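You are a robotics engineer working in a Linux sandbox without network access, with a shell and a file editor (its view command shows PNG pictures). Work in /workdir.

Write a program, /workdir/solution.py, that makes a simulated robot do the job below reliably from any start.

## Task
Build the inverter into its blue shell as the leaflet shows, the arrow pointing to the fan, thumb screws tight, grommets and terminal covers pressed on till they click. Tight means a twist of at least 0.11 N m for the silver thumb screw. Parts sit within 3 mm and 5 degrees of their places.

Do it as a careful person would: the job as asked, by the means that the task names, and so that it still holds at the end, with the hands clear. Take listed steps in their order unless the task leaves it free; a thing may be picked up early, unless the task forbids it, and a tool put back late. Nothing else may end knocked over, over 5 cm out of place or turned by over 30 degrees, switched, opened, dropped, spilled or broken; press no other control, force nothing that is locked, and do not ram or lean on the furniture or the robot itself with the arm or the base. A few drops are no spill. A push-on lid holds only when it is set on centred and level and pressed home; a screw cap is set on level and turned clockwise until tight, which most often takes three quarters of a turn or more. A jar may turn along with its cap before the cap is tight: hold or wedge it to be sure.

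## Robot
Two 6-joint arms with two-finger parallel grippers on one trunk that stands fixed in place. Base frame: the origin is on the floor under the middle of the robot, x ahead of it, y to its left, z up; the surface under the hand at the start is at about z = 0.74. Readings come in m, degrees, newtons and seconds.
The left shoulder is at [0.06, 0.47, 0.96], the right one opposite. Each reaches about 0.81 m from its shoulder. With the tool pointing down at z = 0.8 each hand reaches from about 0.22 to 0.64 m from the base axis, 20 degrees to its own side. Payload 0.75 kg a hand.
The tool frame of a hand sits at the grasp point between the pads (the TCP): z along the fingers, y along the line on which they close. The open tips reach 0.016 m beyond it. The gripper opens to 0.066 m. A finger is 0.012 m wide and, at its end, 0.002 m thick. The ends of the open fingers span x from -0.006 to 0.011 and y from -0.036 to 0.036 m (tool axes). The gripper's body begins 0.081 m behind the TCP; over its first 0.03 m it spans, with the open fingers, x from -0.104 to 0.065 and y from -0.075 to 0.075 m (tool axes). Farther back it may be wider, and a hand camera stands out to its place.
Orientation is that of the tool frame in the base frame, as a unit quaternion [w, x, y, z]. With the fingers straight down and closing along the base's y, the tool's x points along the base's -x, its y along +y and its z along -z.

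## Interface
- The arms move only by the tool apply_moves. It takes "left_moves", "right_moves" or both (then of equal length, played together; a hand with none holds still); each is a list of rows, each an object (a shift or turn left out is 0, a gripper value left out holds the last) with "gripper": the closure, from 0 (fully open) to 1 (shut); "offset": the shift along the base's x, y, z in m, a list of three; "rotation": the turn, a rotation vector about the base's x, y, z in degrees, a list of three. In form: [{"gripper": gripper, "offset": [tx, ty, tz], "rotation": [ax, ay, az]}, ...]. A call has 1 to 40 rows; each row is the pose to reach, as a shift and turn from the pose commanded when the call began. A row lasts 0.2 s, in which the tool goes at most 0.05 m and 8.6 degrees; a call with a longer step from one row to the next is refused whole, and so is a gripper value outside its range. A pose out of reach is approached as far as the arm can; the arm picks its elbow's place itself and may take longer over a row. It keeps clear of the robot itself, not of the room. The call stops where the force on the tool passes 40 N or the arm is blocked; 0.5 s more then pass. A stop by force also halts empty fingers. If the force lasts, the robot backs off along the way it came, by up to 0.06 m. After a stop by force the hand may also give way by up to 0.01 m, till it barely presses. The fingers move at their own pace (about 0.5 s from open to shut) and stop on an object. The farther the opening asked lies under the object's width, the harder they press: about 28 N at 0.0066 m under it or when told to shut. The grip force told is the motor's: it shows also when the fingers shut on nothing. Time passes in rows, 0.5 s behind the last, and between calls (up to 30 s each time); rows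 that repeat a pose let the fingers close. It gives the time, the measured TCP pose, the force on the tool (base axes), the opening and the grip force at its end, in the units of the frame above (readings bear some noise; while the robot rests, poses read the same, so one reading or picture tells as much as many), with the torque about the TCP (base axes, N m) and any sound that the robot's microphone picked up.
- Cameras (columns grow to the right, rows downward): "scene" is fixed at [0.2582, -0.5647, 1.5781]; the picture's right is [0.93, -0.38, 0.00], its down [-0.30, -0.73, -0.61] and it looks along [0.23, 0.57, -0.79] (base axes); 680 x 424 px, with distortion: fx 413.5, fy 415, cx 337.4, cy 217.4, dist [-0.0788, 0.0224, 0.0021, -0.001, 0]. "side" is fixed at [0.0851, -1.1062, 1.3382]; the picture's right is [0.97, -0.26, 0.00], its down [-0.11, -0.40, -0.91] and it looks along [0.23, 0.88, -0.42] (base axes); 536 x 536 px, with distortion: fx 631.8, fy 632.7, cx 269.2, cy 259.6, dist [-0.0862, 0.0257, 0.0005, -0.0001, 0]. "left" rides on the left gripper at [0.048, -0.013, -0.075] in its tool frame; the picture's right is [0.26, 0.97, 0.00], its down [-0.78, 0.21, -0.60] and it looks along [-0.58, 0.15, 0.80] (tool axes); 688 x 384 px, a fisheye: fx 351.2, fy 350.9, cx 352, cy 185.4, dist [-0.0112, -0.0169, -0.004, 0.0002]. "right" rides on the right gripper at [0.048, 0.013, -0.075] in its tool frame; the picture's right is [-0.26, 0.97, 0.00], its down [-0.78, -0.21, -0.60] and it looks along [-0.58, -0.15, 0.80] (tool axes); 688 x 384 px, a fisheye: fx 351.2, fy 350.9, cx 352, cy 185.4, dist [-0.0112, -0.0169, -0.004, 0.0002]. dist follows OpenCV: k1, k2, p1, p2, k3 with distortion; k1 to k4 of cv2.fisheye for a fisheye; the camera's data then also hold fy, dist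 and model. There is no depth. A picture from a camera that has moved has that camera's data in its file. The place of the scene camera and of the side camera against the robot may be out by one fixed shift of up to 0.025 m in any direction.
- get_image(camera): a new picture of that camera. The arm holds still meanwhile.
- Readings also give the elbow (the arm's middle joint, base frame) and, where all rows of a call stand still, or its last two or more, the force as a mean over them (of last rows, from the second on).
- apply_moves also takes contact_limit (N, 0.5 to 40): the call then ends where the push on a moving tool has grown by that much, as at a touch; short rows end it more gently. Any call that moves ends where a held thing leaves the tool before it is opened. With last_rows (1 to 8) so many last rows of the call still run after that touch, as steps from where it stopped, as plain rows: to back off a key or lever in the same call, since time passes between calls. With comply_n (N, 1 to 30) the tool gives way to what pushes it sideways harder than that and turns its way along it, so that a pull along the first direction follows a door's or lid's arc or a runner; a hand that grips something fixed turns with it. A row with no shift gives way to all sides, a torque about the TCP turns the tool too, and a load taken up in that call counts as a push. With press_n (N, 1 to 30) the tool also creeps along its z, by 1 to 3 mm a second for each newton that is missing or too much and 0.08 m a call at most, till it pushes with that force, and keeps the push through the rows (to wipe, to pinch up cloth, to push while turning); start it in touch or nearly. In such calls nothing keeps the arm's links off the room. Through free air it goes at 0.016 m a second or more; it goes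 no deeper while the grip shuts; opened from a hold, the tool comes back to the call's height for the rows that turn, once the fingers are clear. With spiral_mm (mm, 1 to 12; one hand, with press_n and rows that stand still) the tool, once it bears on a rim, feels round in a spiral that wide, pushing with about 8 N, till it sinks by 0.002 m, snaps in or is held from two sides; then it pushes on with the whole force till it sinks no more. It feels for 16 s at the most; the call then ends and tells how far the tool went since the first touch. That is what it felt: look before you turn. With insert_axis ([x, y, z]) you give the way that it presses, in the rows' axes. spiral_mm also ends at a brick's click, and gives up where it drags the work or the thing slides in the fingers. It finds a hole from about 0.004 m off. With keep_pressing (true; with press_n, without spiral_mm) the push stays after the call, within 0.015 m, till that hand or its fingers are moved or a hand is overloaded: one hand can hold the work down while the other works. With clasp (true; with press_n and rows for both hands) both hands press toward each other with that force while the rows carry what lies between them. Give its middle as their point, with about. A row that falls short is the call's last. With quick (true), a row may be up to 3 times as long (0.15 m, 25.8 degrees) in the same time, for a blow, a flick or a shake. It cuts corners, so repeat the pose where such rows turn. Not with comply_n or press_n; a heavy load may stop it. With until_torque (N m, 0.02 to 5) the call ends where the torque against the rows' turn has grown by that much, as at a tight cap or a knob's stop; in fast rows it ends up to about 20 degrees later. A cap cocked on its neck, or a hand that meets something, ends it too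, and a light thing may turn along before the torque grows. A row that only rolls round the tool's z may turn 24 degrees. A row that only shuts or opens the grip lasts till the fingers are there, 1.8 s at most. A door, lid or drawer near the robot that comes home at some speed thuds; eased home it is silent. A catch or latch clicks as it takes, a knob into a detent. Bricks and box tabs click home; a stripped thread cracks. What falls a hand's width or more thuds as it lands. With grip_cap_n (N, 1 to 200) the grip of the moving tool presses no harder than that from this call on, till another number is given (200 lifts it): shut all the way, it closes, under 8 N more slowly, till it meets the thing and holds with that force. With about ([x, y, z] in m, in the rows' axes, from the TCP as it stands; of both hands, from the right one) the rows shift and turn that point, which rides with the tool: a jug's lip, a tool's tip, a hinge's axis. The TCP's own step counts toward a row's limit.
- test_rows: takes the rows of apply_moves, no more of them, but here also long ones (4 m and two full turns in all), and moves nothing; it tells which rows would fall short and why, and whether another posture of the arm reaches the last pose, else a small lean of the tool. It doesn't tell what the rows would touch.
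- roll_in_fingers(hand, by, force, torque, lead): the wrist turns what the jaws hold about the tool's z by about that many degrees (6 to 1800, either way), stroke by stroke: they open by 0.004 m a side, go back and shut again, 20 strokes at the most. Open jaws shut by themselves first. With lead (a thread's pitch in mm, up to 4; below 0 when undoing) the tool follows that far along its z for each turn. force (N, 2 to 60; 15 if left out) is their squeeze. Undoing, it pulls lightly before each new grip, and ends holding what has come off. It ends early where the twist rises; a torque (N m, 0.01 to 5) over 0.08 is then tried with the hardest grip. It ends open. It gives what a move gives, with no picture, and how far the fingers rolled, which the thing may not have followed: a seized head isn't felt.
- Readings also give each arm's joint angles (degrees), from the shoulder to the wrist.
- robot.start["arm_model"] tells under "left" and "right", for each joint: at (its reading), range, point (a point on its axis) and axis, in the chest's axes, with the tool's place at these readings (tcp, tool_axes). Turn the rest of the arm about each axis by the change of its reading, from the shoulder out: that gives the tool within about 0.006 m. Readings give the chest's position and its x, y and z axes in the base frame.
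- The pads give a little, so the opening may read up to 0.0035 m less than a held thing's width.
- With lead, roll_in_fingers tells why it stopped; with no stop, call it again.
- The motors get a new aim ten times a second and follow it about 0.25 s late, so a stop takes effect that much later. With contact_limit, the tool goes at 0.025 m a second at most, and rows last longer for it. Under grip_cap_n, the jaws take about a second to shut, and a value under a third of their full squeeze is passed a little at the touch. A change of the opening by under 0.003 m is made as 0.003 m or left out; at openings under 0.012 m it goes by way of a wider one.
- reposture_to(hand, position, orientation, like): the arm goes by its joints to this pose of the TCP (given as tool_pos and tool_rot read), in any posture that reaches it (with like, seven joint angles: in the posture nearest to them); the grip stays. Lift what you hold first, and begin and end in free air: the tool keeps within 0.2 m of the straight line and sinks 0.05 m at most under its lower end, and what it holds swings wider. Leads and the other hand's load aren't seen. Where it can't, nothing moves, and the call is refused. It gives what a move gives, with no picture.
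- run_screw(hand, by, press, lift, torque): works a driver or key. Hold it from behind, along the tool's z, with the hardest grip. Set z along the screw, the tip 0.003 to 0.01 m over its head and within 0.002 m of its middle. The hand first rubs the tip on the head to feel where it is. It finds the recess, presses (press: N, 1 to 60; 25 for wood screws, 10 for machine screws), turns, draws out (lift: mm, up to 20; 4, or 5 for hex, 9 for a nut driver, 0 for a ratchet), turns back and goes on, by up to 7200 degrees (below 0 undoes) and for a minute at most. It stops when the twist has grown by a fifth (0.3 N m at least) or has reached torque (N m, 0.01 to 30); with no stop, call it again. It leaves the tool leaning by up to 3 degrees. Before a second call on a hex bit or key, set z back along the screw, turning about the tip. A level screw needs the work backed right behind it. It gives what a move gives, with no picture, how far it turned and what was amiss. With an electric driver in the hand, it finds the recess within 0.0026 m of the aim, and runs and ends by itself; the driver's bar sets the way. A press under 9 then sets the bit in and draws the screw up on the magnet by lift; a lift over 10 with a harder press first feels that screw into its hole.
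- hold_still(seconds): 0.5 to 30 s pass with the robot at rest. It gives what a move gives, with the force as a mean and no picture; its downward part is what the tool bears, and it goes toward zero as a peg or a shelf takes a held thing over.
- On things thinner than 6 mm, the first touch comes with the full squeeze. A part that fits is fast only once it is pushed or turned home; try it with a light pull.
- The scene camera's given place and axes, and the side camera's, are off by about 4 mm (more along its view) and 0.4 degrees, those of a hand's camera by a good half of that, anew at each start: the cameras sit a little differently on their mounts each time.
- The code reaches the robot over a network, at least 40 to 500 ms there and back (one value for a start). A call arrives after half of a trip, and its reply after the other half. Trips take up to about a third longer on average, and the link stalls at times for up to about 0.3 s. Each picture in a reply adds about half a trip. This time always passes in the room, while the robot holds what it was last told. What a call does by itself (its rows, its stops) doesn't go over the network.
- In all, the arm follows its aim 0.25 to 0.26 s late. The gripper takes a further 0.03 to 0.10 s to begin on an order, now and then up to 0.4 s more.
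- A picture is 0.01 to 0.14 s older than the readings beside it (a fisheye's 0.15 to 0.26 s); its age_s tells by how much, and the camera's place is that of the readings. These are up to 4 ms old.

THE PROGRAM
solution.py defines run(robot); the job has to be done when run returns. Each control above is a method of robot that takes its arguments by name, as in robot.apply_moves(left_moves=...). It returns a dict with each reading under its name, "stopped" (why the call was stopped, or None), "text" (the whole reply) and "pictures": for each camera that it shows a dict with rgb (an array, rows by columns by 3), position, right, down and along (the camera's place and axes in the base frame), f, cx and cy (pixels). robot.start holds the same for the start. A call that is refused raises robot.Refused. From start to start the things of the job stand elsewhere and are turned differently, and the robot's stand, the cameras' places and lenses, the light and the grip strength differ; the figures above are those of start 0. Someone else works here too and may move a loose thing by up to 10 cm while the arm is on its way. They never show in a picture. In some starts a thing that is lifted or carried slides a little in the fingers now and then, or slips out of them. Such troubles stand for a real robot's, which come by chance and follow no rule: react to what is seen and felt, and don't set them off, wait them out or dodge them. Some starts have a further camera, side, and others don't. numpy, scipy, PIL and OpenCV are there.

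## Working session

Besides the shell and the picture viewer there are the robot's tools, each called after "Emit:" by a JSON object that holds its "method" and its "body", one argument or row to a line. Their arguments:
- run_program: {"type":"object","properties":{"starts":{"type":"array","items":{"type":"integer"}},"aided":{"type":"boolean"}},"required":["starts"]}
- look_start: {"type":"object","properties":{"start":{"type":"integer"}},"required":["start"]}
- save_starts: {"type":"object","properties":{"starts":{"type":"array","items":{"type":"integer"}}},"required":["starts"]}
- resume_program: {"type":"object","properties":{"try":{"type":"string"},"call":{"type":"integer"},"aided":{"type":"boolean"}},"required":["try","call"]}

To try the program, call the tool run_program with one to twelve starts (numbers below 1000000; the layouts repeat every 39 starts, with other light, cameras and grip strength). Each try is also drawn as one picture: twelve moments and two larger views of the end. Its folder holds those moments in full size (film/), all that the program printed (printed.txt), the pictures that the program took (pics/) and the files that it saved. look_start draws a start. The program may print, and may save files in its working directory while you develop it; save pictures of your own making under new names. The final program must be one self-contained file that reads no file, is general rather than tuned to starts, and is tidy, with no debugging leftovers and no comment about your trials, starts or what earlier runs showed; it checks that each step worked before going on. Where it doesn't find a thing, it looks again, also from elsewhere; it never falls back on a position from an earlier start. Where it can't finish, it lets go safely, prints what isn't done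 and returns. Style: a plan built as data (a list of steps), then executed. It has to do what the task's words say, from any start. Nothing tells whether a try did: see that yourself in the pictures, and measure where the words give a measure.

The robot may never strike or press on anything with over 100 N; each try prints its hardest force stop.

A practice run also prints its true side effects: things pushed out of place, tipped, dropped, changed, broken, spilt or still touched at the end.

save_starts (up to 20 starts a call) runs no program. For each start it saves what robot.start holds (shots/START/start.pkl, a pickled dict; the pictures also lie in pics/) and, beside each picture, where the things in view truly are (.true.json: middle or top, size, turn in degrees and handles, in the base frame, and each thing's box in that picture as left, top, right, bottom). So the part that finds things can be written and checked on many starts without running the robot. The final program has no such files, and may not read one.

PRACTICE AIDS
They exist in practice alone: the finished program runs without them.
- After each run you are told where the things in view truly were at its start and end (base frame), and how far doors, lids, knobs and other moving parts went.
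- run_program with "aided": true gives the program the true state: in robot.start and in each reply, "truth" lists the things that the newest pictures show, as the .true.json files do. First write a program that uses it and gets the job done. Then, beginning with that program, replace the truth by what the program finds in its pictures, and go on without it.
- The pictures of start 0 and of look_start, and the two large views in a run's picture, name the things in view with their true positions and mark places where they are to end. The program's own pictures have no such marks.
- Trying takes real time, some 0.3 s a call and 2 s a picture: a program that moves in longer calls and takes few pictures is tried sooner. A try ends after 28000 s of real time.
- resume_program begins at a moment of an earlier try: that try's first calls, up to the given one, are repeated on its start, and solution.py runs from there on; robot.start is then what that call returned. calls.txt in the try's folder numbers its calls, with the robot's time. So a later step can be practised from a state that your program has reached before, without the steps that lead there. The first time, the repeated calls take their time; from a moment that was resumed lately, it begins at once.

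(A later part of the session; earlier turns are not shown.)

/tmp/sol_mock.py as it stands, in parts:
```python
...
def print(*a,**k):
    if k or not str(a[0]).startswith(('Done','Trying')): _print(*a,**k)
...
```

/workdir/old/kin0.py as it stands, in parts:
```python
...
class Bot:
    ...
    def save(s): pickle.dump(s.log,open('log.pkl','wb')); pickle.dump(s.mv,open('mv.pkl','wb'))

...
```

Emit:
{"method": "run_program", "body": {
  "starts": [6012,6013,6014,6015,6016,6017,6018,6019,6020,6021],
  "aided": false
}}

```text
start 6012: the program ran to its end; ended at 2608 s after 1378 calls; force stops 0; side effects: none; picture: runs/063_start6012/film.png
truly, at the start (base frame, m): blue lower shell middle [0.44, 0.129, 0.769], turned 87.0 degrees; pale green insulating liner middle [0.475, 0.395, 0.758], turned -90.0 degrees; tested circuit board middle [0.35, 0.469, 0.764], turned 6.0 degrees; pink thermal pad middle [0.555, 0.394, 0.758], turned -90.0 degrees; blue finned upper shell middle [0.311, -0.187, 0.761], turned -88.0 degrees; black fan end middle [0.52, -0.098, 0.771], turned -180.0 degrees; black outlet end middle [0.52, -0.17, 0.77], turned 0.0 degrees; black rubber grommet middle [0.309, 0.35, 0.749], turned 127.0 degrees; silver thumb screw middle [0.276, 0.14, 0.747], turned 21.0 degrees; black rubber grommet middle [0.565, 0.231, 0.749], turned -113.0 degrees; silver thumb screw middle [0.288, 0.103, 0.747], turned -54.0 degrees; black rubber grommet middle [0.651, 0.334, 0.749], turned 121.0 degrees; silver thumb screw middle [0.552, 0.12, 0.747], turned -76.0 degrees; black rubber grommet middle [0.579, 0.028, 0.749], turned 72.0 degrees; silver thumb screw middle [0.434, -0.05, 0.747], turned -106.0 degrees; black terminal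 cover middle [0.393, -0.187, 0.749], turned 63.0 degrees
truly, at the end (base frame, m): blue lower shell middle [0.397, 0.039, 0.769], turned 88.0 degrees; pale green insulating liner middle [0.398, 0.039, 0.745], turned -92.0 degrees; tested circuit board middle [0.397, 0.04, 0.771], turned 178.0 degrees; pink thermal pad middle [0.367, 0.019, 0.797], turned -92.0 degrees; blue finned upper shell middle [0.397, 0.04, 0.791], turned 88.0 degrees; black fan end middle [0.393, -0.077, 0.771], turned -2.0 degrees; black outlet end middle [0.401, 0.145, 0.77], turned 178.0 degrees; black rubber grommet middle [0.461, 0.107, 0.75], turned 103.0 degrees; silver thumb screw middle [0.363, 0.142, 0.803], turned -138.0 degrees; black rubber grommet middle [0.339, 0.112, 0.75], turned -23.0 degrees; silver thumb screw middle [0.438, 0.139, 0.803], turned 61.0 degrees; black rubber grommet middle [0.334, -0.028, 0.751], turned 149.0 degrees; silver thumb screw middle [0.356, -0.06, 0.803], turned -106.0 degrees; black rubber grommet middle [0.456, -0.033, 0.75], turned 113.0 degrees; silver thumb screw middle [0.431, -0.063, 0.803], turned -54.0 degrees; black terminal cover middle [0.366, -0.089, 0.786], turned 178.0 degrees
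Done: press the grommets into the flanges
Done: lay the liner in the lower shell
Done: set the circuit board on the liner
Done: lay the thermal pad on the heat sink
Done: slide the fan end in at the arrow's head
Done: slide the outlet end in
Done: put the upper shell on
Trying again to screw the thumb screws tight: the hole for the thumb screw is not to be seen.
Done: screw the thumb screws tight
Done: press the red cover on
Done: press the black cover on

start 6013: the program ran to its end; ended at 2778 s after 1422 calls; force stops 1, the hardest at 40 N; side effects: none; picture: runs/063_start6013/film.png
truly, at the start (base frame, m): blue lower shell middle [0.456, -0.053, 0.769], turned -83.0 degrees; pale green insulating liner middle [0.425, 0.245, 0.758], turned -90.0 degrees; tested circuit board middle [0.293, 0.294, 0.764], turned 2.0 degrees; pink thermal pad middle [0.532, 0.248, 0.744], turned -91.0 degrees; blue finned upper shell middle [0.304, -0.389, 0.761], turned 107.0 degrees; black fan end middle [0.47, -0.248, 0.771], turned -180.0 degrees; black outlet end middle [0.47, -0.32, 0.77], turned 0.0 degrees; black rubber grommet middle [0.22, 0.19, 0.749], turned -162.0 degrees; silver thumb screw middle [0.259, 0.145, 0.747], turned -16.0 degrees; black rubber grommet middle [0.317, -0.08, 0.749], turned 16.0 degrees; silver thumb screw middle [0.389, 0.1, 0.747], turned 158.0 degrees; black rubber grommet middle [0.238, -0.039, 0.749], turned -23.0 degrees; silver thumb screw middle [0.389, -0.235, 0.747], turned -43.0 degrees; black rubber grommet middle [0.203, 0.047, 0.749], turned 111.0 degrees; silver thumb screw middle [0.229, -0.202, 0.747], turned -112.0 degrees; black terminal cover middle [0.644, -0.22, 0.749], turned 87.0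 degrees
truly, at the end (base frame, m): blue lower shell middle [0.404, -0.062, 0.769], turned 110.0 degrees; pale green insulating liner middle [0.405, -0.062, 0.745], turned 110.0 degrees; tested circuit board middle [0.404, -0.062, 0.771], turned -160.0 degrees; pink thermal pad middle [0.383, -0.092, 0.797], turned -70.0 degrees; blue finned upper shell middle [0.405, -0.063, 0.791], turned 110.0 degrees; black fan end middle [0.444, -0.172, 0.771], turned 20.0 degrees; black outlet end middle [0.369, 0.038, 0.77], turned -160.0 degrees; black rubber grommet middle [0.371, -0.148, 0.75], turned 24.0 degrees; silver thumb screw middle [0.335, 0.02, 0.803], turned 37.0 degrees; black rubber grommet middle [0.438, 0.025, 0.75], turned -54.0 degrees; silver thumb screw middle [0.405, 0.046, 0.803], turned 121.0 degrees; black rubber grommet middle [0.486, -0.107, 0.75], turned -179.0 degrees; silver thumb screw middle [0.404, -0.17, 0.803], turned -63.0 degrees; black rubber grommet middle [0.323, -0.017, 0.75], turned -53.0 degrees; silver thumb screw middle [0.474, -0.144, 0.803], turned -56.0 degrees; black terminal cover middle [0.423, -0.193, 0.785], turned 18.0 degrees
Trying again to press the grommets into the flanges: the grommet does not go in.
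Done: press the grommets into the flanges
Trying again to lay the liner in the lower shell: the liner has left the fingers.
Trying again to lay the liner in the lower shell: the liner has left the fingers.
Done: lay the liner in the lower shell
Done: set the circuit board on the liner
Done: lay the thermal pad on the heat sink
Done: slide the fan end in at the arrow's head
Done: slide the outlet end in
Done: put the upper shell on
Done: screw the thumb screws tight
Done: press the red cover on
Done: press the black cover on

start 6014: the program ran to its end; ended at 2518 s after 1368 calls; force stops 0; side effects: none; picture: runs/063_start6014/film.png
truly, at the start (base frame, m): blue lower shell middle [0.46, 0.02, 0.769], turned -90.0 degrees; pale green insulating liner middle [0.475, 0.295, 0.758], turned -90.0 degrees; tested circuit board middle [0.36, 0.331, 0.764], turned -172.0 degrees; pink thermal pad middle [0.56, 0.295, 0.758], turned -90.0 degrees; blue finned upper shell middle [0.325, -0.26, 0.761], turned -113.0 degrees; black fan end middle [0.52, -0.199, 0.771], turned 180.0 degrees; black outlet end middle [0.52, -0.27, 0.77], turned 0.0 degrees; black rubber grommet middle [0.272, -0.01, 0.749], turned -24.0 degrees; silver thumb screw middle [0.352, -0.08, 0.747], turned -71.0 degrees; black rubber grommet middle [0.454, 0.173, 0.749], turned 124.0 degrees; silver thumb screw middle [0.56, -0.021, 0.747], turned 27.0 degrees; black rubber grommet middle [0.243, 0.244, 0.749], turned 69.0 degrees; silver thumb screw middle [0.448, -0.35, 0.747], turned 26.0 degrees; black rubber grommet middle [0.345, 0.176, 0.749], turned -70.0 degrees; silver thumb screw middle [0.257, 0.167, 0.747], turned -178.0 degrees; black terminal cover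 middle [0.526, -0.131, 0.749], turned -79.0 degrees
truly, at the end (base frame, m): blue lower shell middle [0.423, -0.026, 0.769], turned 103.0 degrees; pale green insulating liner middle [0.424, -0.027, 0.745], turned -77.0 degrees; tested circuit board middle [0.423, -0.026, 0.771], turned -167.0 degrees; pink thermal pad middle [0.399, -0.054, 0.797], turned -78.0 degrees; blue finned upper shell middle [0.422, -0.027, 0.791], turned 103.0 degrees; black fan end middle [0.449, -0.14, 0.771], turned 13.0 degrees; black outlet end middle [0.399, 0.077, 0.77], turned -167.0 degrees; black rubber grommet middle [0.467, 0.056, 0.75], turned 57.0 degrees; silver thumb screw middle [0.482, -0.116, 0.803], turned -74.0 degrees; black rubber grommet middle [0.498, -0.081, 0.75], turned 46.0 degrees; silver thumb screw middle [0.364, 0.064, 0.803], turned -1.0 degrees; black rubber grommet middle [0.348, 0.028, 0.75], turned -148.0 degrees; silver thumb screw middle [0.409, -0.133, 0.803], turned 124.0 degrees; black rubber grommet middle [0.379, -0.108, 0.75], turned -151.0 degrees; silver thumb screw middle [0.437, 0.081, 0.803], turned 16.0 degrees; black terminal cover middle [0.425, -0.159, 0.786], turned -168.0 degrees
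Trying again to press the grommets into the flanges: the left hand was kept back by the robot's own limits.
Done: press the grommets into the flanges
Done: lay the liner in the lower shell
Done: set the circuit board on the liner
Done: lay the thermal pad on the heat sink
Done: slide the fan end in at the arrow's head
Done: slide the outlet end in
Done: put the upper shell on
Done: screw the thumb screws tight
Trying again to press the red cover on: the case is not where it was.
Done: press the red cover on
Done: press the black cover on

start 6015: the program ran to its end; ended at 3224 s after 1398 calls; force stops 0; side effects: none; picture: runs/063_start6015/film.png
truly, at the start (base frame, m): blue lower shell middle [0.41, -0.03, 0.769], turned -90.0 degrees; pale green insulating liner middle [0.425, 0.245, 0.758], turned -90.0 degrees; tested circuit board middle [0.295, 0.28, 0.764], turned 3.0 degrees; pink thermal pad middle [0.51, 0.245, 0.758], turned -90.0 degrees; blue finned upper shell middle [0.302, -0.332, 0.761], turned -84.0 degrees; black fan end middle [0.47, -0.249, 0.771], turned 180.0 degrees; black outlet end middle [0.47, -0.32, 0.77], turned 0.0 degrees; black rubber grommet middle [0.535, -0.065, 0.749], turned 121.0 degrees; silver thumb screw middle [0.367, -0.18, 0.747], turned 47.0 degrees; black rubber grommet middle [0.311, 0.13, 0.749], turned 40.0 degrees; silver thumb screw middle [0.23, -0.097, 0.747], turned 158.0 degrees; black rubber grommet middle [0.21, 0.047, 0.749], turned 29.0 degrees; silver thumb screw middle [0.386, -0.227, 0.747], turned -3.0 degrees; black rubber grommet middle [0.305, -0.095, 0.749], turned 112.0 degrees; silver thumb screw middle [0.448, -0.4, 0.747], turned -94.0 degrees; black terminal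 cover middle [0.665, -0.214, 0.749], turned -140.0 degrees
truly, at the end (base frame, m): blue lower shell middle [0.391, -0.034, 0.769], turned 105.0 degrees; pale green insulating liner middle [0.391, -0.034, 0.745], turned -75.0 degrees; tested circuit board middle [0.391, -0.033, 0.771], turned -165.0 degrees; pink thermal pad middle [0.367, -0.061, 0.797], turned -75.0 degrees; blue finned upper shell middle [0.39, -0.033, 0.791], turned 106.0 degrees; black fan end middle [0.422, -0.147, 0.771], turned 15.0 degrees; black outlet end middle [0.362, 0.068, 0.77], turned -165.0 degrees; black rubber grommet middle [0.35, -0.118, 0.75], turned 121.0 degrees; silver thumb screw middle [0.454, -0.121, 0.803], turned -72.0 degrees; black rubber grommet middle [0.468, -0.085, 0.75], turned -34.0 degrees; silver thumb screw middle [0.328, 0.054, 0.803], turned 177.0 degrees; black rubber grommet middle [0.313, 0.017, 0.75], turned 60.0 degrees; silver thumb screw middle [0.4, 0.073, 0.803], turned -27.0 degrees; black rubber grommet middle [0.431, 0.05, 0.75], turned -154.0 degrees; silver thumb screw middle [0.381, -0.141, 0.803], turned 56.0 degrees; black terminal cover middle [0.4, -0.166, 0.786], turned 18.0 degrees
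Done: press the grommets into the flanges
Done: lay the liner in the lower shell
Done: set the circuit board on the liner
Done: lay the thermal pad on the heat sink
Done: slide the fan end in at the arrow's head
Done: slide the outlet end in
Done: put the upper shell on
Done: screw the thumb screws tight
Done: press the red cover on
Done: press the black cover on

start 6016: the program ran to its end; ended at 3016 s after 1599 calls; force stops 1, the hardest at 40 N; side effects: none; picture: runs/063_start6016/film.png
truly, at the start (base frame, m): blue lower shell middle [0.599, 0.058, 0.769], turned -174.0 degrees; pale green insulating liner middle [0.575, 0.295, 0.758], turned -90.0 degrees; tested circuit board middle [0.423, 0.337, 0.764], turned 1.0 degrees; pink thermal pad middle [0.66, 0.295, 0.758], turned -90.0 degrees; blue finned upper shell middle [0.539, -0.449, 0.761], turned -87.0 degrees; black fan end middle [0.62, -0.199, 0.771], turned 180.0 degrees; black outlet end middle [0.62, -0.27, 0.77], turned 0.0 degrees; black rubber grommet middle [0.541, -0.086, 0.749], turned 125.0 degrees; silver thumb screw middle [0.352, 0.004, 0.747], turned -10.0 degrees; black rubber grommet middle [0.366, 0.081, 0.749], turned 27.0 degrees; silver thumb screw middle [0.478, 0.215, 0.747], turned 113.0 degrees; black rubber grommet middle [0.504, -0.196, 0.749], turned -16.0 degrees; silver thumb screw middle [0.379, -0.31, 0.747], turned 56.0 degrees; black rubber grommet middle [0.548, -0.153, 0.749], turned -60.0 degrees; silver thumb screw middle [0.486, -0.133, 0.747], turned 104.0 degrees; black terminal cover middle [0.702, -0.291, 0.749], turned -77.0 degrees
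truly, at the end (base frame, m): blue lower shell middle [0.507, 0.099, 0.769], turned 93.0 degrees; pale green insulating liner middle [0.508, 0.099, 0.745], turned -87.0 degrees; tested circuit board middle [0.507, 0.099, 0.771], turned -177.0 degrees; pink thermal pad middle [0.479, 0.075, 0.797], turned 93.0 degrees; blue finned upper shell middle [0.507, 0.098, 0.791], turned 93.0 degrees; black fan end middle [0.513, -0.018, 0.771], turned 3.0 degrees; black outlet end middle [0.502, 0.205, 0.77], turned -177.0 degrees; black rubber grommet middle [0.45, 0.026, 0.75], turned -100.0 degrees; silver thumb screw middle [0.539, 0.202, 0.803], turned -177.0 degrees; black rubber grommet middle [0.565, 0.172, 0.75], turned 120.0 degrees; silver thumb screw middle [0.465, 0.198, 0.803], turned 64.0 degrees; black rubber grommet middle [0.443, 0.166, 0.751], turned -53.0 degrees; silver thumb screw middle [0.549, 0.0, 0.803], turned -79.0 degrees; black rubber grommet middle [0.571, 0.032, 0.75], turned 47.0 degrees; silver thumb screw middle [0.475, -0.004, 0.803], turned 125.0 degrees; black terminal cover middle [0.487, -0.032, 0.786], turned -176.0 degrees
Done: press the grommets into the flanges
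Done: lay the liner in the lower shell
Done: set the circuit board on the liner
Trying again to lay the thermal pad on the heat sink: the lower shell has been moved.
Done: lay the thermal pad on the heat sink
Done: slide the fan end in at the arrow's head
Done: slide the outlet end in
Done: put the upper shell on
Trying again to screw the thumb screws tight: the thumb screw meets nothing where it should.
Done: screw the thumb screws tight
Done: press the red cover on
Done: press the black cover on

start 6017: the program ran to its end; ended at 3366 s after 1450 calls; force stops 1, the hardest at 42 N; side effects: none; picture: runs/063_start6017/film.png
truly, at the start (base frame, m): blue lower shell middle [0.496, 0.054, 0.769], turned -76.0 degrees; pale green insulating liner middle [0.475, 0.295, 0.758], turned -90.0 degrees; tested circuit board middle [0.322, 0.28, 0.764], turned -88.0 degrees; pink thermal pad middle [0.566, 0.293, 0.758], turned -89.0 degrees; blue finned upper shell middle [0.373, -0.324, 0.761], turned -90.0 degrees; black fan end middle [0.52, -0.199, 0.771], turned 180.0 degrees; black outlet end middle [0.52, -0.27, 0.77], turned 0.0 degrees; black rubber grommet middle [0.367, 0.186, 0.749], turned 41.0 degrees; silver thumb screw middle [0.279, 0.098, 0.747], turned -125.0 degrees; black rubber grommet middle [0.372, 0.116, 0.749], turned 151.0 degrees; silver thumb screw middle [0.283, -0.181, 0.747], turned 67.0 degrees; black rubber grommet middle [0.284, 0.037, 0.749], turned -114.0 degrees; silver thumb screw middle [0.518, -0.124, 0.747], turned 25.0 degrees; black rubber grommet middle [0.248, -0.132, 0.749], turned 131.0 degrees; silver thumb screw middle [0.612, -0.335, 0.747], turned 160.0 degrees; black terminal cover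 middle [0.458, -0.448, 0.749], turned -27.0 degrees
truly, at the end (base frame, m): blue lower shell middle [0.402, 0.049, 0.769], turned 87.0 degrees; pale green insulating liner middle [0.402, 0.048, 0.745], turned -93.0 degrees; tested circuit board middle [0.402, 0.048, 0.771], turned 178.0 degrees; pink thermal pad middle [0.371, 0.028, 0.797], turned 87.0 degrees; blue finned upper shell middle [0.403, 0.049, 0.791], turned 87.0 degrees; black fan end middle [0.397, -0.068, 0.771], turned -3.0 degrees; black outlet end middle [0.407, 0.154, 0.77], turned 177.0 degrees; black rubber grommet middle [0.459, -0.024, 0.75], turned 130.0 degrees; silver thumb screw middle [0.444, 0.148, 0.803], turned -174.0 degrees; black rubber grommet middle [0.466, 0.116, 0.751], turned 70.0 degrees; silver thumb screw middle [0.369, 0.152, 0.803], turned 173.0 degrees; black rubber grommet middle [0.344, 0.122, 0.75], turned -117.0 degrees; silver thumb screw middle [0.36, -0.05, 0.803], turned -75.0 degrees; black rubber grommet middle [0.338, -0.018, 0.749], turned 34.0 degrees; silver thumb screw middle [0.434, -0.054, 0.803], turned 104.0 degrees; black terminal cover middle [0.369, -0.079, 0.786], turned 174.0 degrees
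Trying again to press the grommets into the flanges: the grommet is not to be seen in its place.
Done: press the grommets into the flanges
Done: lay the liner in the lower shell
Done: set the circuit board on the liner
Done: lay the thermal pad on the heat sink
Done: slide the fan end in at the arrow's head
Done: slide the outlet end in
Done: put the upper shell on
Done: screw the thumb screws tight
Done: press the red cover on
Done: press the black cover on

start 6018: the program ran to its end; ended at 3203 s after 1639 calls; force stops 0; side effects: none; picture: runs/063_start6018/film.png
truly, at the start (base frame, m): blue lower shell middle [0.41, -0.03, 0.769], turned -90.0 degrees; pale green insulating liner middle [0.425, 0.245, 0.758], turned -90.0 degrees; tested circuit board middle [0.27, 0.278, 0.764], turned 16.0 degrees; pink thermal pad middle [0.496, 0.244, 0.752], turned -94.0 degrees; blue finned upper shell middle [0.28, -0.358, 0.761], turned 101.0 degrees; black fan end middle [0.47, -0.249, 0.771], turned 180.0 degrees; black outlet end middle [0.47, -0.32, 0.77], turned 0.0 degrees; black rubber grommet middle [0.577, -0.033, 0.749], turned 151.0 degrees; silver thumb screw middle [0.484, 0.118, 0.747], turned -162.0 degrees; black rubber grommet middle [0.389, -0.237, 0.749], turned -135.0 degrees; silver thumb screw middle [0.281, 0.123, 0.747], turned -76.0 degrees; black rubber grommet middle [0.521, 0.015, 0.749], turned 97.0 degrees; silver thumb screw middle [0.364, -0.186, 0.747], turned 161.0 degrees; black rubber grommet middle [0.29, -0.044, 0.749], turned 158.0 degrees; silver thumb screw middle [0.521, 0.077, 0.747], turned 161.0 degrees; black terminal cover middle [0.654, -0.255, 0.749], turned -30.0 degrees
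truly, at the end (base frame, m): blue lower shell middle [0.391, -0.015, 0.769], turned 95.0 degrees; pale green insulating liner middle [0.39, -0.016, 0.745], turned -85.0 degrees; tested circuit board middle [0.391, -0.015, 0.771], turned -175.0 degrees; pink thermal pad middle [0.363, -0.039, 0.797], turned -85.0 degrees; blue finned upper shell middle [0.39, -0.015, 0.791], turned 95.0 degrees; black fan end middle [0.4, -0.132, 0.771], turned 5.0 degrees; black outlet end middle [0.382, 0.09, 0.77], turned -175.0 degrees; black rubber grommet middle [0.336, -0.09, 0.749], turned 110.0 degrees; silver thumb screw middle [0.42, 0.089, 0.803], turned 136.0 degrees; black rubber grommet middle [0.446, 0.06, 0.75], turned -40.0 degrees; silver thumb screw middle [0.362, -0.119, 0.803], turned 144.0 degrees; black rubber grommet middle [0.457, -0.08, 0.75], turned -4.0 degrees; silver thumb screw middle [0.436, -0.112, 0.803], turned -53.0 degrees; black rubber grommet middle [0.324, 0.05, 0.749], turned -16.0 degrees; silver thumb screw middle [0.345, 0.083, 0.803], turned 177.0 degrees; black terminal cover middle [0.375, -0.148, 0.785], turned -175.0 degrees
Done: press the grommets into the flanges
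Trying again to lay the liner in the lower shell: the liner has left the fingers.
Trying again to lay the liner in the lower shell: the liner has left the fingers.
Trying again to lay the liner in the lower shell: the case is not where it was.
Trying again to lay the liner in the lower shell: the liner does not lie flat in the shell.
Trying again to lay the liner in the lower shell: the liner has left the fingers.
Done: lay the liner in the lower shell
Done: set the circuit board on the liner
Trying again to lay the thermal pad on the heat sink: the thumb screw is not where it was.
Trying again to lay the thermal pad on the heat sink: the left hand was stopped in row 24 (left hand): the held thing left the tool; the commanded pose is now the measured one.
Done: lay the thermal pad on the heat sink
Done: slide the fan end in at the arrow's head
Done: slide the outlet end in
Done: put the upper shell on
Trying again to screw the thumb screws tight: the fingers did not shut on the thumb screw as they should.
Done: screw the thumb screws tight
Done: press the red cover on
Done: press the black cover on

start 6019: the program ran to its end; ended at 2926 s after 1585 calls; force stops 0; side effects: none; picture: runs/063_start6019/film.png
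truly, at the start (base frame, m): blue lower shell middle [0.555, 0.084, 0.769], turned 4.0 degrees; pale green insulating liner middle [0.525, 0.345, 0.758], turned -90.0 degrees; tested circuit board middle [0.397, 0.397, 0.764], turned 162.0 degrees; pink thermal pad middle [0.611, 0.343, 0.758], turned -83.0 degrees; blue finned upper shell middle [0.452, -0.268, 0.761], turned 97.0 degrees; black fan end middle [0.57, -0.148, 0.771], turned -180.0 degrees; black outlet end middle [0.57, -0.22, 0.77], turned 0.0 degrees; black rubber grommet middle [0.493, 0.218, 0.749], turned -29.0 degrees; silver thumb screw middle [0.379, 0.257, 0.747], turned -47.0 degrees; black rubber grommet middle [0.422, 0.197, 0.749], turned -155.0 degrees; silver thumb screw middle [0.485, -0.07, 0.747], turned 67.0 degrees; black rubber grommet middle [0.405, 0.062, 0.749], turned -117.0 degrees; silver thumb screw middle [0.325, -0.097, 0.747], turned 52.0 degrees; black rubber grommet middle [0.535, 0.223, 0.749], turned -14.0 degrees; silver thumb screw middle [0.43, -0.047, 0.747], turned 52.0 degrees; black terminal cover middle [0.606, -0.047, 0.749], turned -86.0 degrees
truly, at the end (base frame, m): blue lower shell middle [0.458, 0.001, 0.769], turned 88.0 degrees; pale green insulating liner middle [0.458, 0.001, 0.745], turned -92.0 degrees; tested circuit board middle [0.458, 0.001, 0.771], turned 178.0 degrees; pink thermal pad middle [0.428, -0.022, 0.797], turned -93.0 degrees; blue finned upper shell middle [0.459, 0.002, 0.791], turned -91.0 degrees; black fan end middle [0.456, -0.117, 0.771], turned -2.0 degrees; black outlet end middle [0.461, 0.107, 0.77], turned 178.0 degrees; black rubber grommet middle [0.518, -0.07, 0.749], turned -29.0 degrees; silver thumb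 screw middle [0.499, 0.101, 0.803], turned 26.0 degrees; black rubber grommet middle [0.521, 0.069, 0.749], turned 65.0 degrees; silver thumb screw middle [0.418, -0.099, 0.803], turned -63.0 degrees; black rubber grommet middle [0.396, -0.067, 0.75], turned -58.0 degrees; silver thumb screw middle [0.424, 0.103, 0.803], turned 153.0 degrees; black rubber grommet middle [0.399, 0.073, 0.75], turned 28.0 degrees; silver thumb screw middle [0.493, -0.101, 0.803], turned -124.0 degrees; black terminal cover middle [0.428, -0.129, 0.785], turned 178.0 degrees
Trying again to press the grommets into the flanges: the grommet is not where it was.
Done: press the grommets into the flanges
Done: lay the liner in the lower shell
Done: set the circuit board on the liner
Done: lay the thermal pad on the heat sink
Done: slide the fan end in at the arrow's head
Trying again to slide the outlet end in: the right hand was stopped in row 6 (right hand): the held thing left the tool; the commanded pose is now the measured one.
Done: slide the outlet end in
Done: put the upper shell on
Done: screw the thumb screws tight
Done: press the red cover on
Done: press the black cover on

start 6020: the program ran to its end; ended at 2929 s after 1405 calls; force stops 1, the hardest at 42 N; side effects: none; picture: runs/063_start6020/film.png
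truly, at the start (base frame, m): blue lower shell middle [0.488, -0.052, 0.769], turned -85.0 degrees; pale green insulating liner middle [0.475, 0.245, 0.758], turned -90.0 degrees; tested circuit board middle [0.337, 0.293, 0.764], turned -153.0 degrees; pink thermal pad middle [0.572, 0.245, 0.753], turned -91.0 degrees; blue finned upper shell middle [0.387, -0.463, 0.761], turned -1.0 degrees; black fan end middle [0.52, -0.249, 0.771], turned 180.0 degrees; black outlet end middle [0.52, -0.32, 0.77], turned 0.0 degrees; black rubber grommet middle [0.336, 0.019, 0.749], turned -108.0 degrees; silver thumb screw middle [0.379, -0.07, 0.747], turned -101.0 degrees; black rubber grommet middle [0.54, 0.119, 0.749], turned -104.0 degrees; silver thumb screw middle [0.631, -0.214, 0.747], turned -42.0 degrees; black rubber grommet middle [0.37, -0.034, 0.749], turned -92.0 degrees; silver thumb screw middle [0.267, -0.174, 0.747], turned 129.0 degrees; black rubber grommet middle [0.43, -0.227, 0.749], turned 25.0 degrees; silver thumb screw middle [0.617, 0.018, 0.747], turned -64.0 degrees; black terminal cover middle [0.385, -0.324, 0.749], turned -108.0 degrees
truly, at the end (base frame, m): blue lower shell middle [0.417, -0.049, 0.769], turned 97.0 degrees; pale green insulating liner middle [0.417, -0.049, 0.745], turned -83.0 degrees; tested circuit board middle [0.417, -0.05, 0.771], turned -173.0 degrees; pink thermal pad middle [0.391, -0.076, 0.797], turned 97.0 degrees; blue finned upper shell middle [0.417, -0.048, 0.791], turned -83.0 degrees; black fan end middle [0.433, -0.166, 0.771], turned 7.0 degrees; black outlet end middle [0.404, 0.056, 0.77], turned -173.0 degrees; black rubber grommet middle [0.348, 0.012, 0.75], turned 78.0 degrees; silver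 thumb screw middle [0.367, 0.046, 0.803], turned 13.0 degrees; black rubber grommet middle [0.366, -0.126, 0.75], turned -67.0 degrees; silver thumb screw middle [0.468, -0.144, 0.803], turned -94.0 degrees; black rubber grommet middle [0.469, 0.028, 0.749], turned 172.0 degrees; silver thumb screw middle [0.393, -0.154, 0.803], turned -68.0 degrees; black rubber grommet middle [0.487, -0.111, 0.75], turned -66.0 degrees; silver thumb screw middle [0.441, 0.056, 0.803], turned 157.0 degrees; black terminal cover middle [0.408, -0.182, 0.785], turned 8.0 degrees
Done: press the grommets into the flanges
Done: lay the liner in the lower shell
Done: set the circuit board on the liner
Done: lay the thermal pad on the heat sink
Done: slide the fan end in at the arrow's head
Done: slide the outlet end in
Done: put the upper shell on
Trying again to screw the thumb screws tight: a place is out of the right arm's reach.
Done: screw the thumb screws tight
Done: press the red cover on
Done: press the black cover on

start 6021: the program ran to its end; ended at 2428 s after 1294 calls; force stops 0; side effects: none; picture: runs/063_start6021/film.png
truly, at the start (base frame, m): blue lower shell middle [0.446, 0.021, 0.769], turned -25.0 degrees; pale green insulating liner middle [0.425, 0.245, 0.758], turned -90.0 degrees; tested circuit board middle [0.298, 0.286, 0.764], turned -30.0 degrees; pink thermal pad middle [0.495, 0.244, 0.751], turned -87.0 degrees; blue finned upper shell middle [0.292, -0.337, 0.761], turned -89.0 degrees; black fan end middle [0.47, -0.249, 0.771], turned 180.0 degrees; black outlet end middle [0.47, -0.32, 0.77], turned 0.0 degrees; black rubber grommet middle [0.26, 0.137, 0.749], turned -95.0 degrees; silver thumb screw middle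 [0.44, -0.13, 0.747], turned -149.0 degrees; black rubber grommet middle [0.509, 0.163, 0.749], turned 0.0 degrees; silver thumb screw middle [0.31, -0.173, 0.747], turned 19.0 degrees; black rubber grommet middle [0.232, -0.007, 0.749], turned -72.0 degrees; silver thumb screw middle [0.333, -0.122, 0.747], turned 154.0 degrees; black rubber grommet middle [0.499, -0.168, 0.749], turned -122.0 degrees; silver thumb screw middle [0.202, -0.091, 0.747], turned 177.0 degrees; black terminal cover middle [0.556, -0.233, 0.749], turned -91.0 degrees
truly, at the end (base frame, m): blue lower shell middle [0.412, -0.028, 0.769], turned 96.0 degrees; pale green insulating liner middle [0.413, -0.027, 0.745], turned 96.0 degrees; tested circuit board middle [0.413, -0.028, 0.771], turned -174.0 degrees; pink thermal pad middle [0.385, -0.053, 0.797], turned -85.0 degrees; blue finned upper shell middle [0.413, -0.027, 0.791], turned 96.0 degrees; black fan end middle [0.425, -0.144, 0.771], turned 6.0 degrees; black outlet end middle [0.402, 0.077, 0.77], turned -174.0 degrees; black rubber grommet middle [0.344, 0.036, 0.75], turned 176.0 degrees; silver thumb screw middle [0.365, 0.069, 0.803], turned 173.0 degrees; black rubber grommet middle [0.48, -0.091, 0.75], turned -83.0 degrees; silver thumb screw middle [0.439, 0.077, 0.803], turned 174.0 degrees; black rubber grommet middle [0.359, -0.104, 0.75], turned 114.0 degrees; silver thumb screw middle [0.46, -0.124, 0.803], turned -88.0 degrees; black rubber grommet middle [0.466, 0.048, 0.75], turned 153.0 degrees; silver thumb screw middle [0.385, -0.132, 0.803], turned -78.0 degrees; black terminal cover middle [0.399, -0.16, 0.786], turned 9.0 degrees
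Done: press the grommets into the flanges
Done: lay the liner in the lower shell
Done: set the circuit board on the liner
Done: lay the thermal pad on the heat sink
Done: slide the fan end in at the arrow's head
Done: slide the outlet end in
Done: put the upper shell on
Done: screw the thumb screws tight
Done: press the red cover on
Done: press the black cover on
```

```bash
cd /workdir && md5sum solution.py && ls runs | tail -12 && ls runs/063_start6012 && ls runs/063_start6012/film
```

```text
08405c957e15565c1b108c7c8673a5fb  solution.py
061_start6010
061_start6011
063_start6012
063_start6013
063_start6014
063_start6015
063_start6016
063_start6017
063_start6018
063_start6019
063_start6020
063_start6021
calls.txt
film
film.png
pics
printed.txt
solution.py
00_0s.png
01_50s.png
02_135s.png
03_261s.png
04_405s.png
05_626s.png
06_911s.png
07_1126s.png
08_1386s.png
09_1803s.png
10_2230s.png
11_2608s.png
```

```bash
cd /workdir && python - <<'E'
import glob
from PIL import Image
for d in sorted(glob.glob('runs/063_start*')):
    f=sorted(glob.glob(d+'/film/11_*.png'))[-1]
    print(d, Image.open(f).size, Image.open(d+'/film.png').size)
E
cat fin.py | head -60; cmp solution.py runs/063_start6012/solution.py && echo same
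```

```text
runs/063_start6012 (640, 400) (1280, 1000)
runs/063_start6013 (640, 400) (1280, 1000)
runs/063_start6014 (640, 400) (1280, 1000)
runs/063_start6015 (640, 400) (1280, 1000)
runs/063_start6016 (640, 400) (1280, 1000)
runs/063_start6017 (640, 400) (1280, 1000)
runs/063_start6018 (640, 400) (1280, 1000)
runs/063_start6019 (640, 400) (1280, 1000)
runs/063_start6020 (640, 400) (1280, 1000)
runs/063_start6021 (640, 400) (1280, 1000)
import re,sys,glob
import numpy as np
for d in sorted(glob.glob(f'runs/{sys.argv[1]}_start*')):
    out=[];n=0
    for l in open(d+'/log.txt'):
        m=re.match(r'FINAL (\w+) TRUEOFF\[(.*?)\] y(\S+) t(\S+)',l)
        if m:
            n+=1;k=m[1];v=np.array(m[2].split(),float);y=float(m[3]);t=float(m[4])
            if k=='red' and np.linalg.norm(v)>30: continue
            small=k[:3] in('gro','scr','red','blk')
            bad=np.hypot(*v[:2])>1.9 or abs(v[2]-1.2)>1.5 or (not small and abs(y)>2) or min(abs(t-a) for a in(0,90,180))>2.5 or k=='blk' and abs(y)>4
            if bad: out.append(f'{k}{v.round(1).tolist()} y{y:.0f} t{t:.0f}')
    print(d[5:],n,' '.join(out))
same
```

View /workdir/runs/063_start6012/film.png

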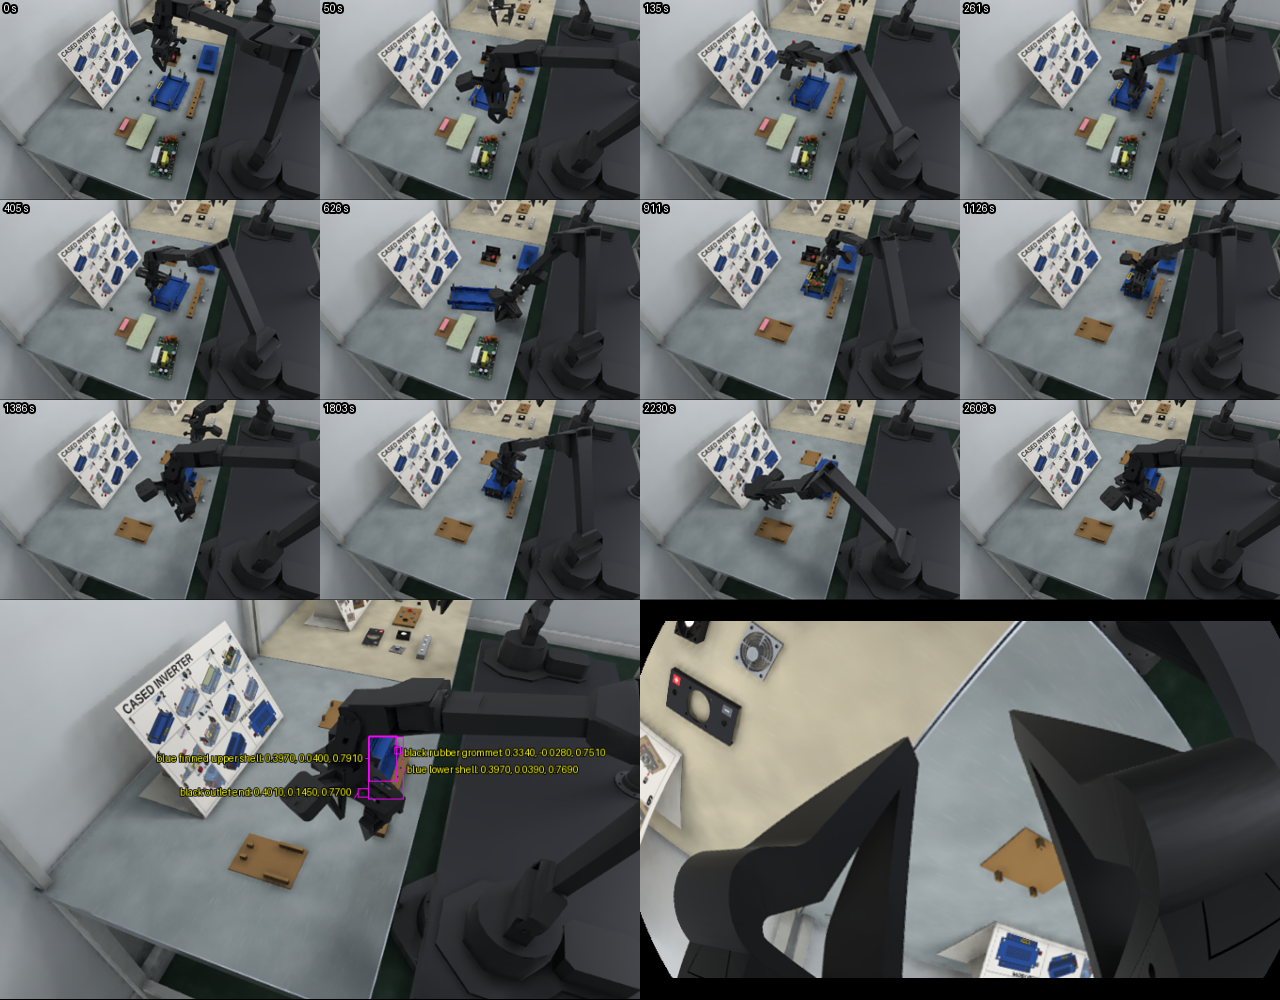

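```bash
cd /workdir && for d in runs/063_start*; do echo $d $(ls $d/pics/*.png | wc -l) $(ls $d/pics/*.png | sort -V | tail -4 | xargs -n1 basename); tail -4 $d/printed.txt; done; tail -25 runs/063_start6012/calls.txt | cut -c1-160
```

```text
runs/063_start6012 337 1418_right.png 1422_right.png 1427_right.png 1444_right.png
Trying again to screw the thumb screws tight: the hole for the thumb screw is not to be seen.
Done: screw the thumb screws tight
Done: press the red cover on
Done: press the black cover on
runs/063_start6013 341 1462_right.png 1469_right.png 1473_right.png 1488_right.png
Done: put the upper shell on
Done: screw the thumb screws tight
Done: press the red cover on
Done: press the black cover on
runs/063_start6014 321 1408_right.png 1412_right.png 1417_right.png 1434_right.png
Done: screw the thumb screws tight
Trying again to press the red cover on: the case is not where it was.
Done: press the red cover on
Done: press the black cover on
runs/063_start6015 337 1444_right.png 1448_right.png 1453_right.png 1468_right.png
Done: put the upper shell on
Done: screw the thumb screws tight
Done: press the red cover on
Done: press the black cover on
runs/063_start6016 363 1639_right.png 1642_right.png 1652_right.png 1667_right.png
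Trying again to screw the thumb screws tight: the thumb screw meets nothing where it should.
Done: screw the thumb screws tight
Done: press the red cover on
Done: press the black cover on
runs/063_start6017 357 1492_right.png 1497_right.png 1502_right.png 1519_right.png
Done: put the upper shell on
Done: screw the thumb screws tight
Done: press the red cover on
Done: press the black cover on
runs/063_start6018 401 1677_right.png 1687_right.png 1692_right.png 1709_right.png
Trying again to screw the thumb screws tight: the fingers did not shut on the thumb screw as they should.
Done: screw the thumb screws tight
Done: press the red cover on
Done: press the black cover on
runs/063_start6019 376 1627_right.png 1632_right.png 1636_right.png 1653_right.png
Done: put the upper shell on
Done: screw the thumb screws tight
Done: press the red cover on
Done: press the black cover on
runs/063_start6020 337 1445_right.png 1452_right.png 1456_right.png 1473_right.png
Trying again to screw the thumb screws tight: a place is out of the right arm's reach.
Done: screw the thumb screws tight
Done: press the red cover on
Done: press the black cover on
runs/063_start6021 300 1337_right.png 1339_right.png 1344_right.png 1359_right.png
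Done: put the upper shell on
Done: screw the thumb screws tight
Done: press the red cover on
Done: press the black cover on
1354 2568.4 s get_image
1355 2570.6 s apply_moves
1356 2572.1 s apply_moves
1357 2573.9 s apply_moves
1358 2575.3 s apply_moves
1359 2575.4 s get_image
1360 2577.3 s apply_moves
1361 2579.3 s apply_moves
1362 2580.3 s apply_moves
1363 2582.3 s apply_moves
1364 2583.3 s apply_moves
1365 2585.3 s apply_moves
1366 2586.5 s apply_moves
1367 2587.5 s apply_moves
1368 2588.7 s apply_moves
1369 2589.7 s apply_moves
1370 2590.7 s apply_moves
1371 2591.7 s apply_moves
1372 2592.7 s apply_moves
1373 2593.9 s apply_moves
1374 2596.5 s apply_moves
1375 2599.1 s apply_moves
1376 2599.1 s get_image
1377 2604.3 s apply_moves
1378 2608.1 s apply_moves
```

```bash
cd /workdir && python - <<'E'
import glob,re,os
from PIL import Image, ImageDraw
ds=sorted(glob.glob('runs/063_start*'))
W,H=688,384
for part in (0,1):
    M=Image.new('RGB',(W*2,H*3))
    for i,d in enumerate(ds[part*5:part*5+5]):
        fs=sorted(glob.glob(d+'/pics/*.png'),key=lambda f:int(os.path.basename(f).split('_')[0]))
        im=Image.open(fs[-1]).convert('RGB').resize((W,H))
        ImageDraw.Draw(im).text((5,5),d[-4:]+' '+os.path.basename(fs[-1]),fill=(255,255,0))
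        M.paste(im,((i%2)*W,(i//2)*H))
    M.save(f'/tmp/end063_{part}.png')
E
```

```text
(no output)
```

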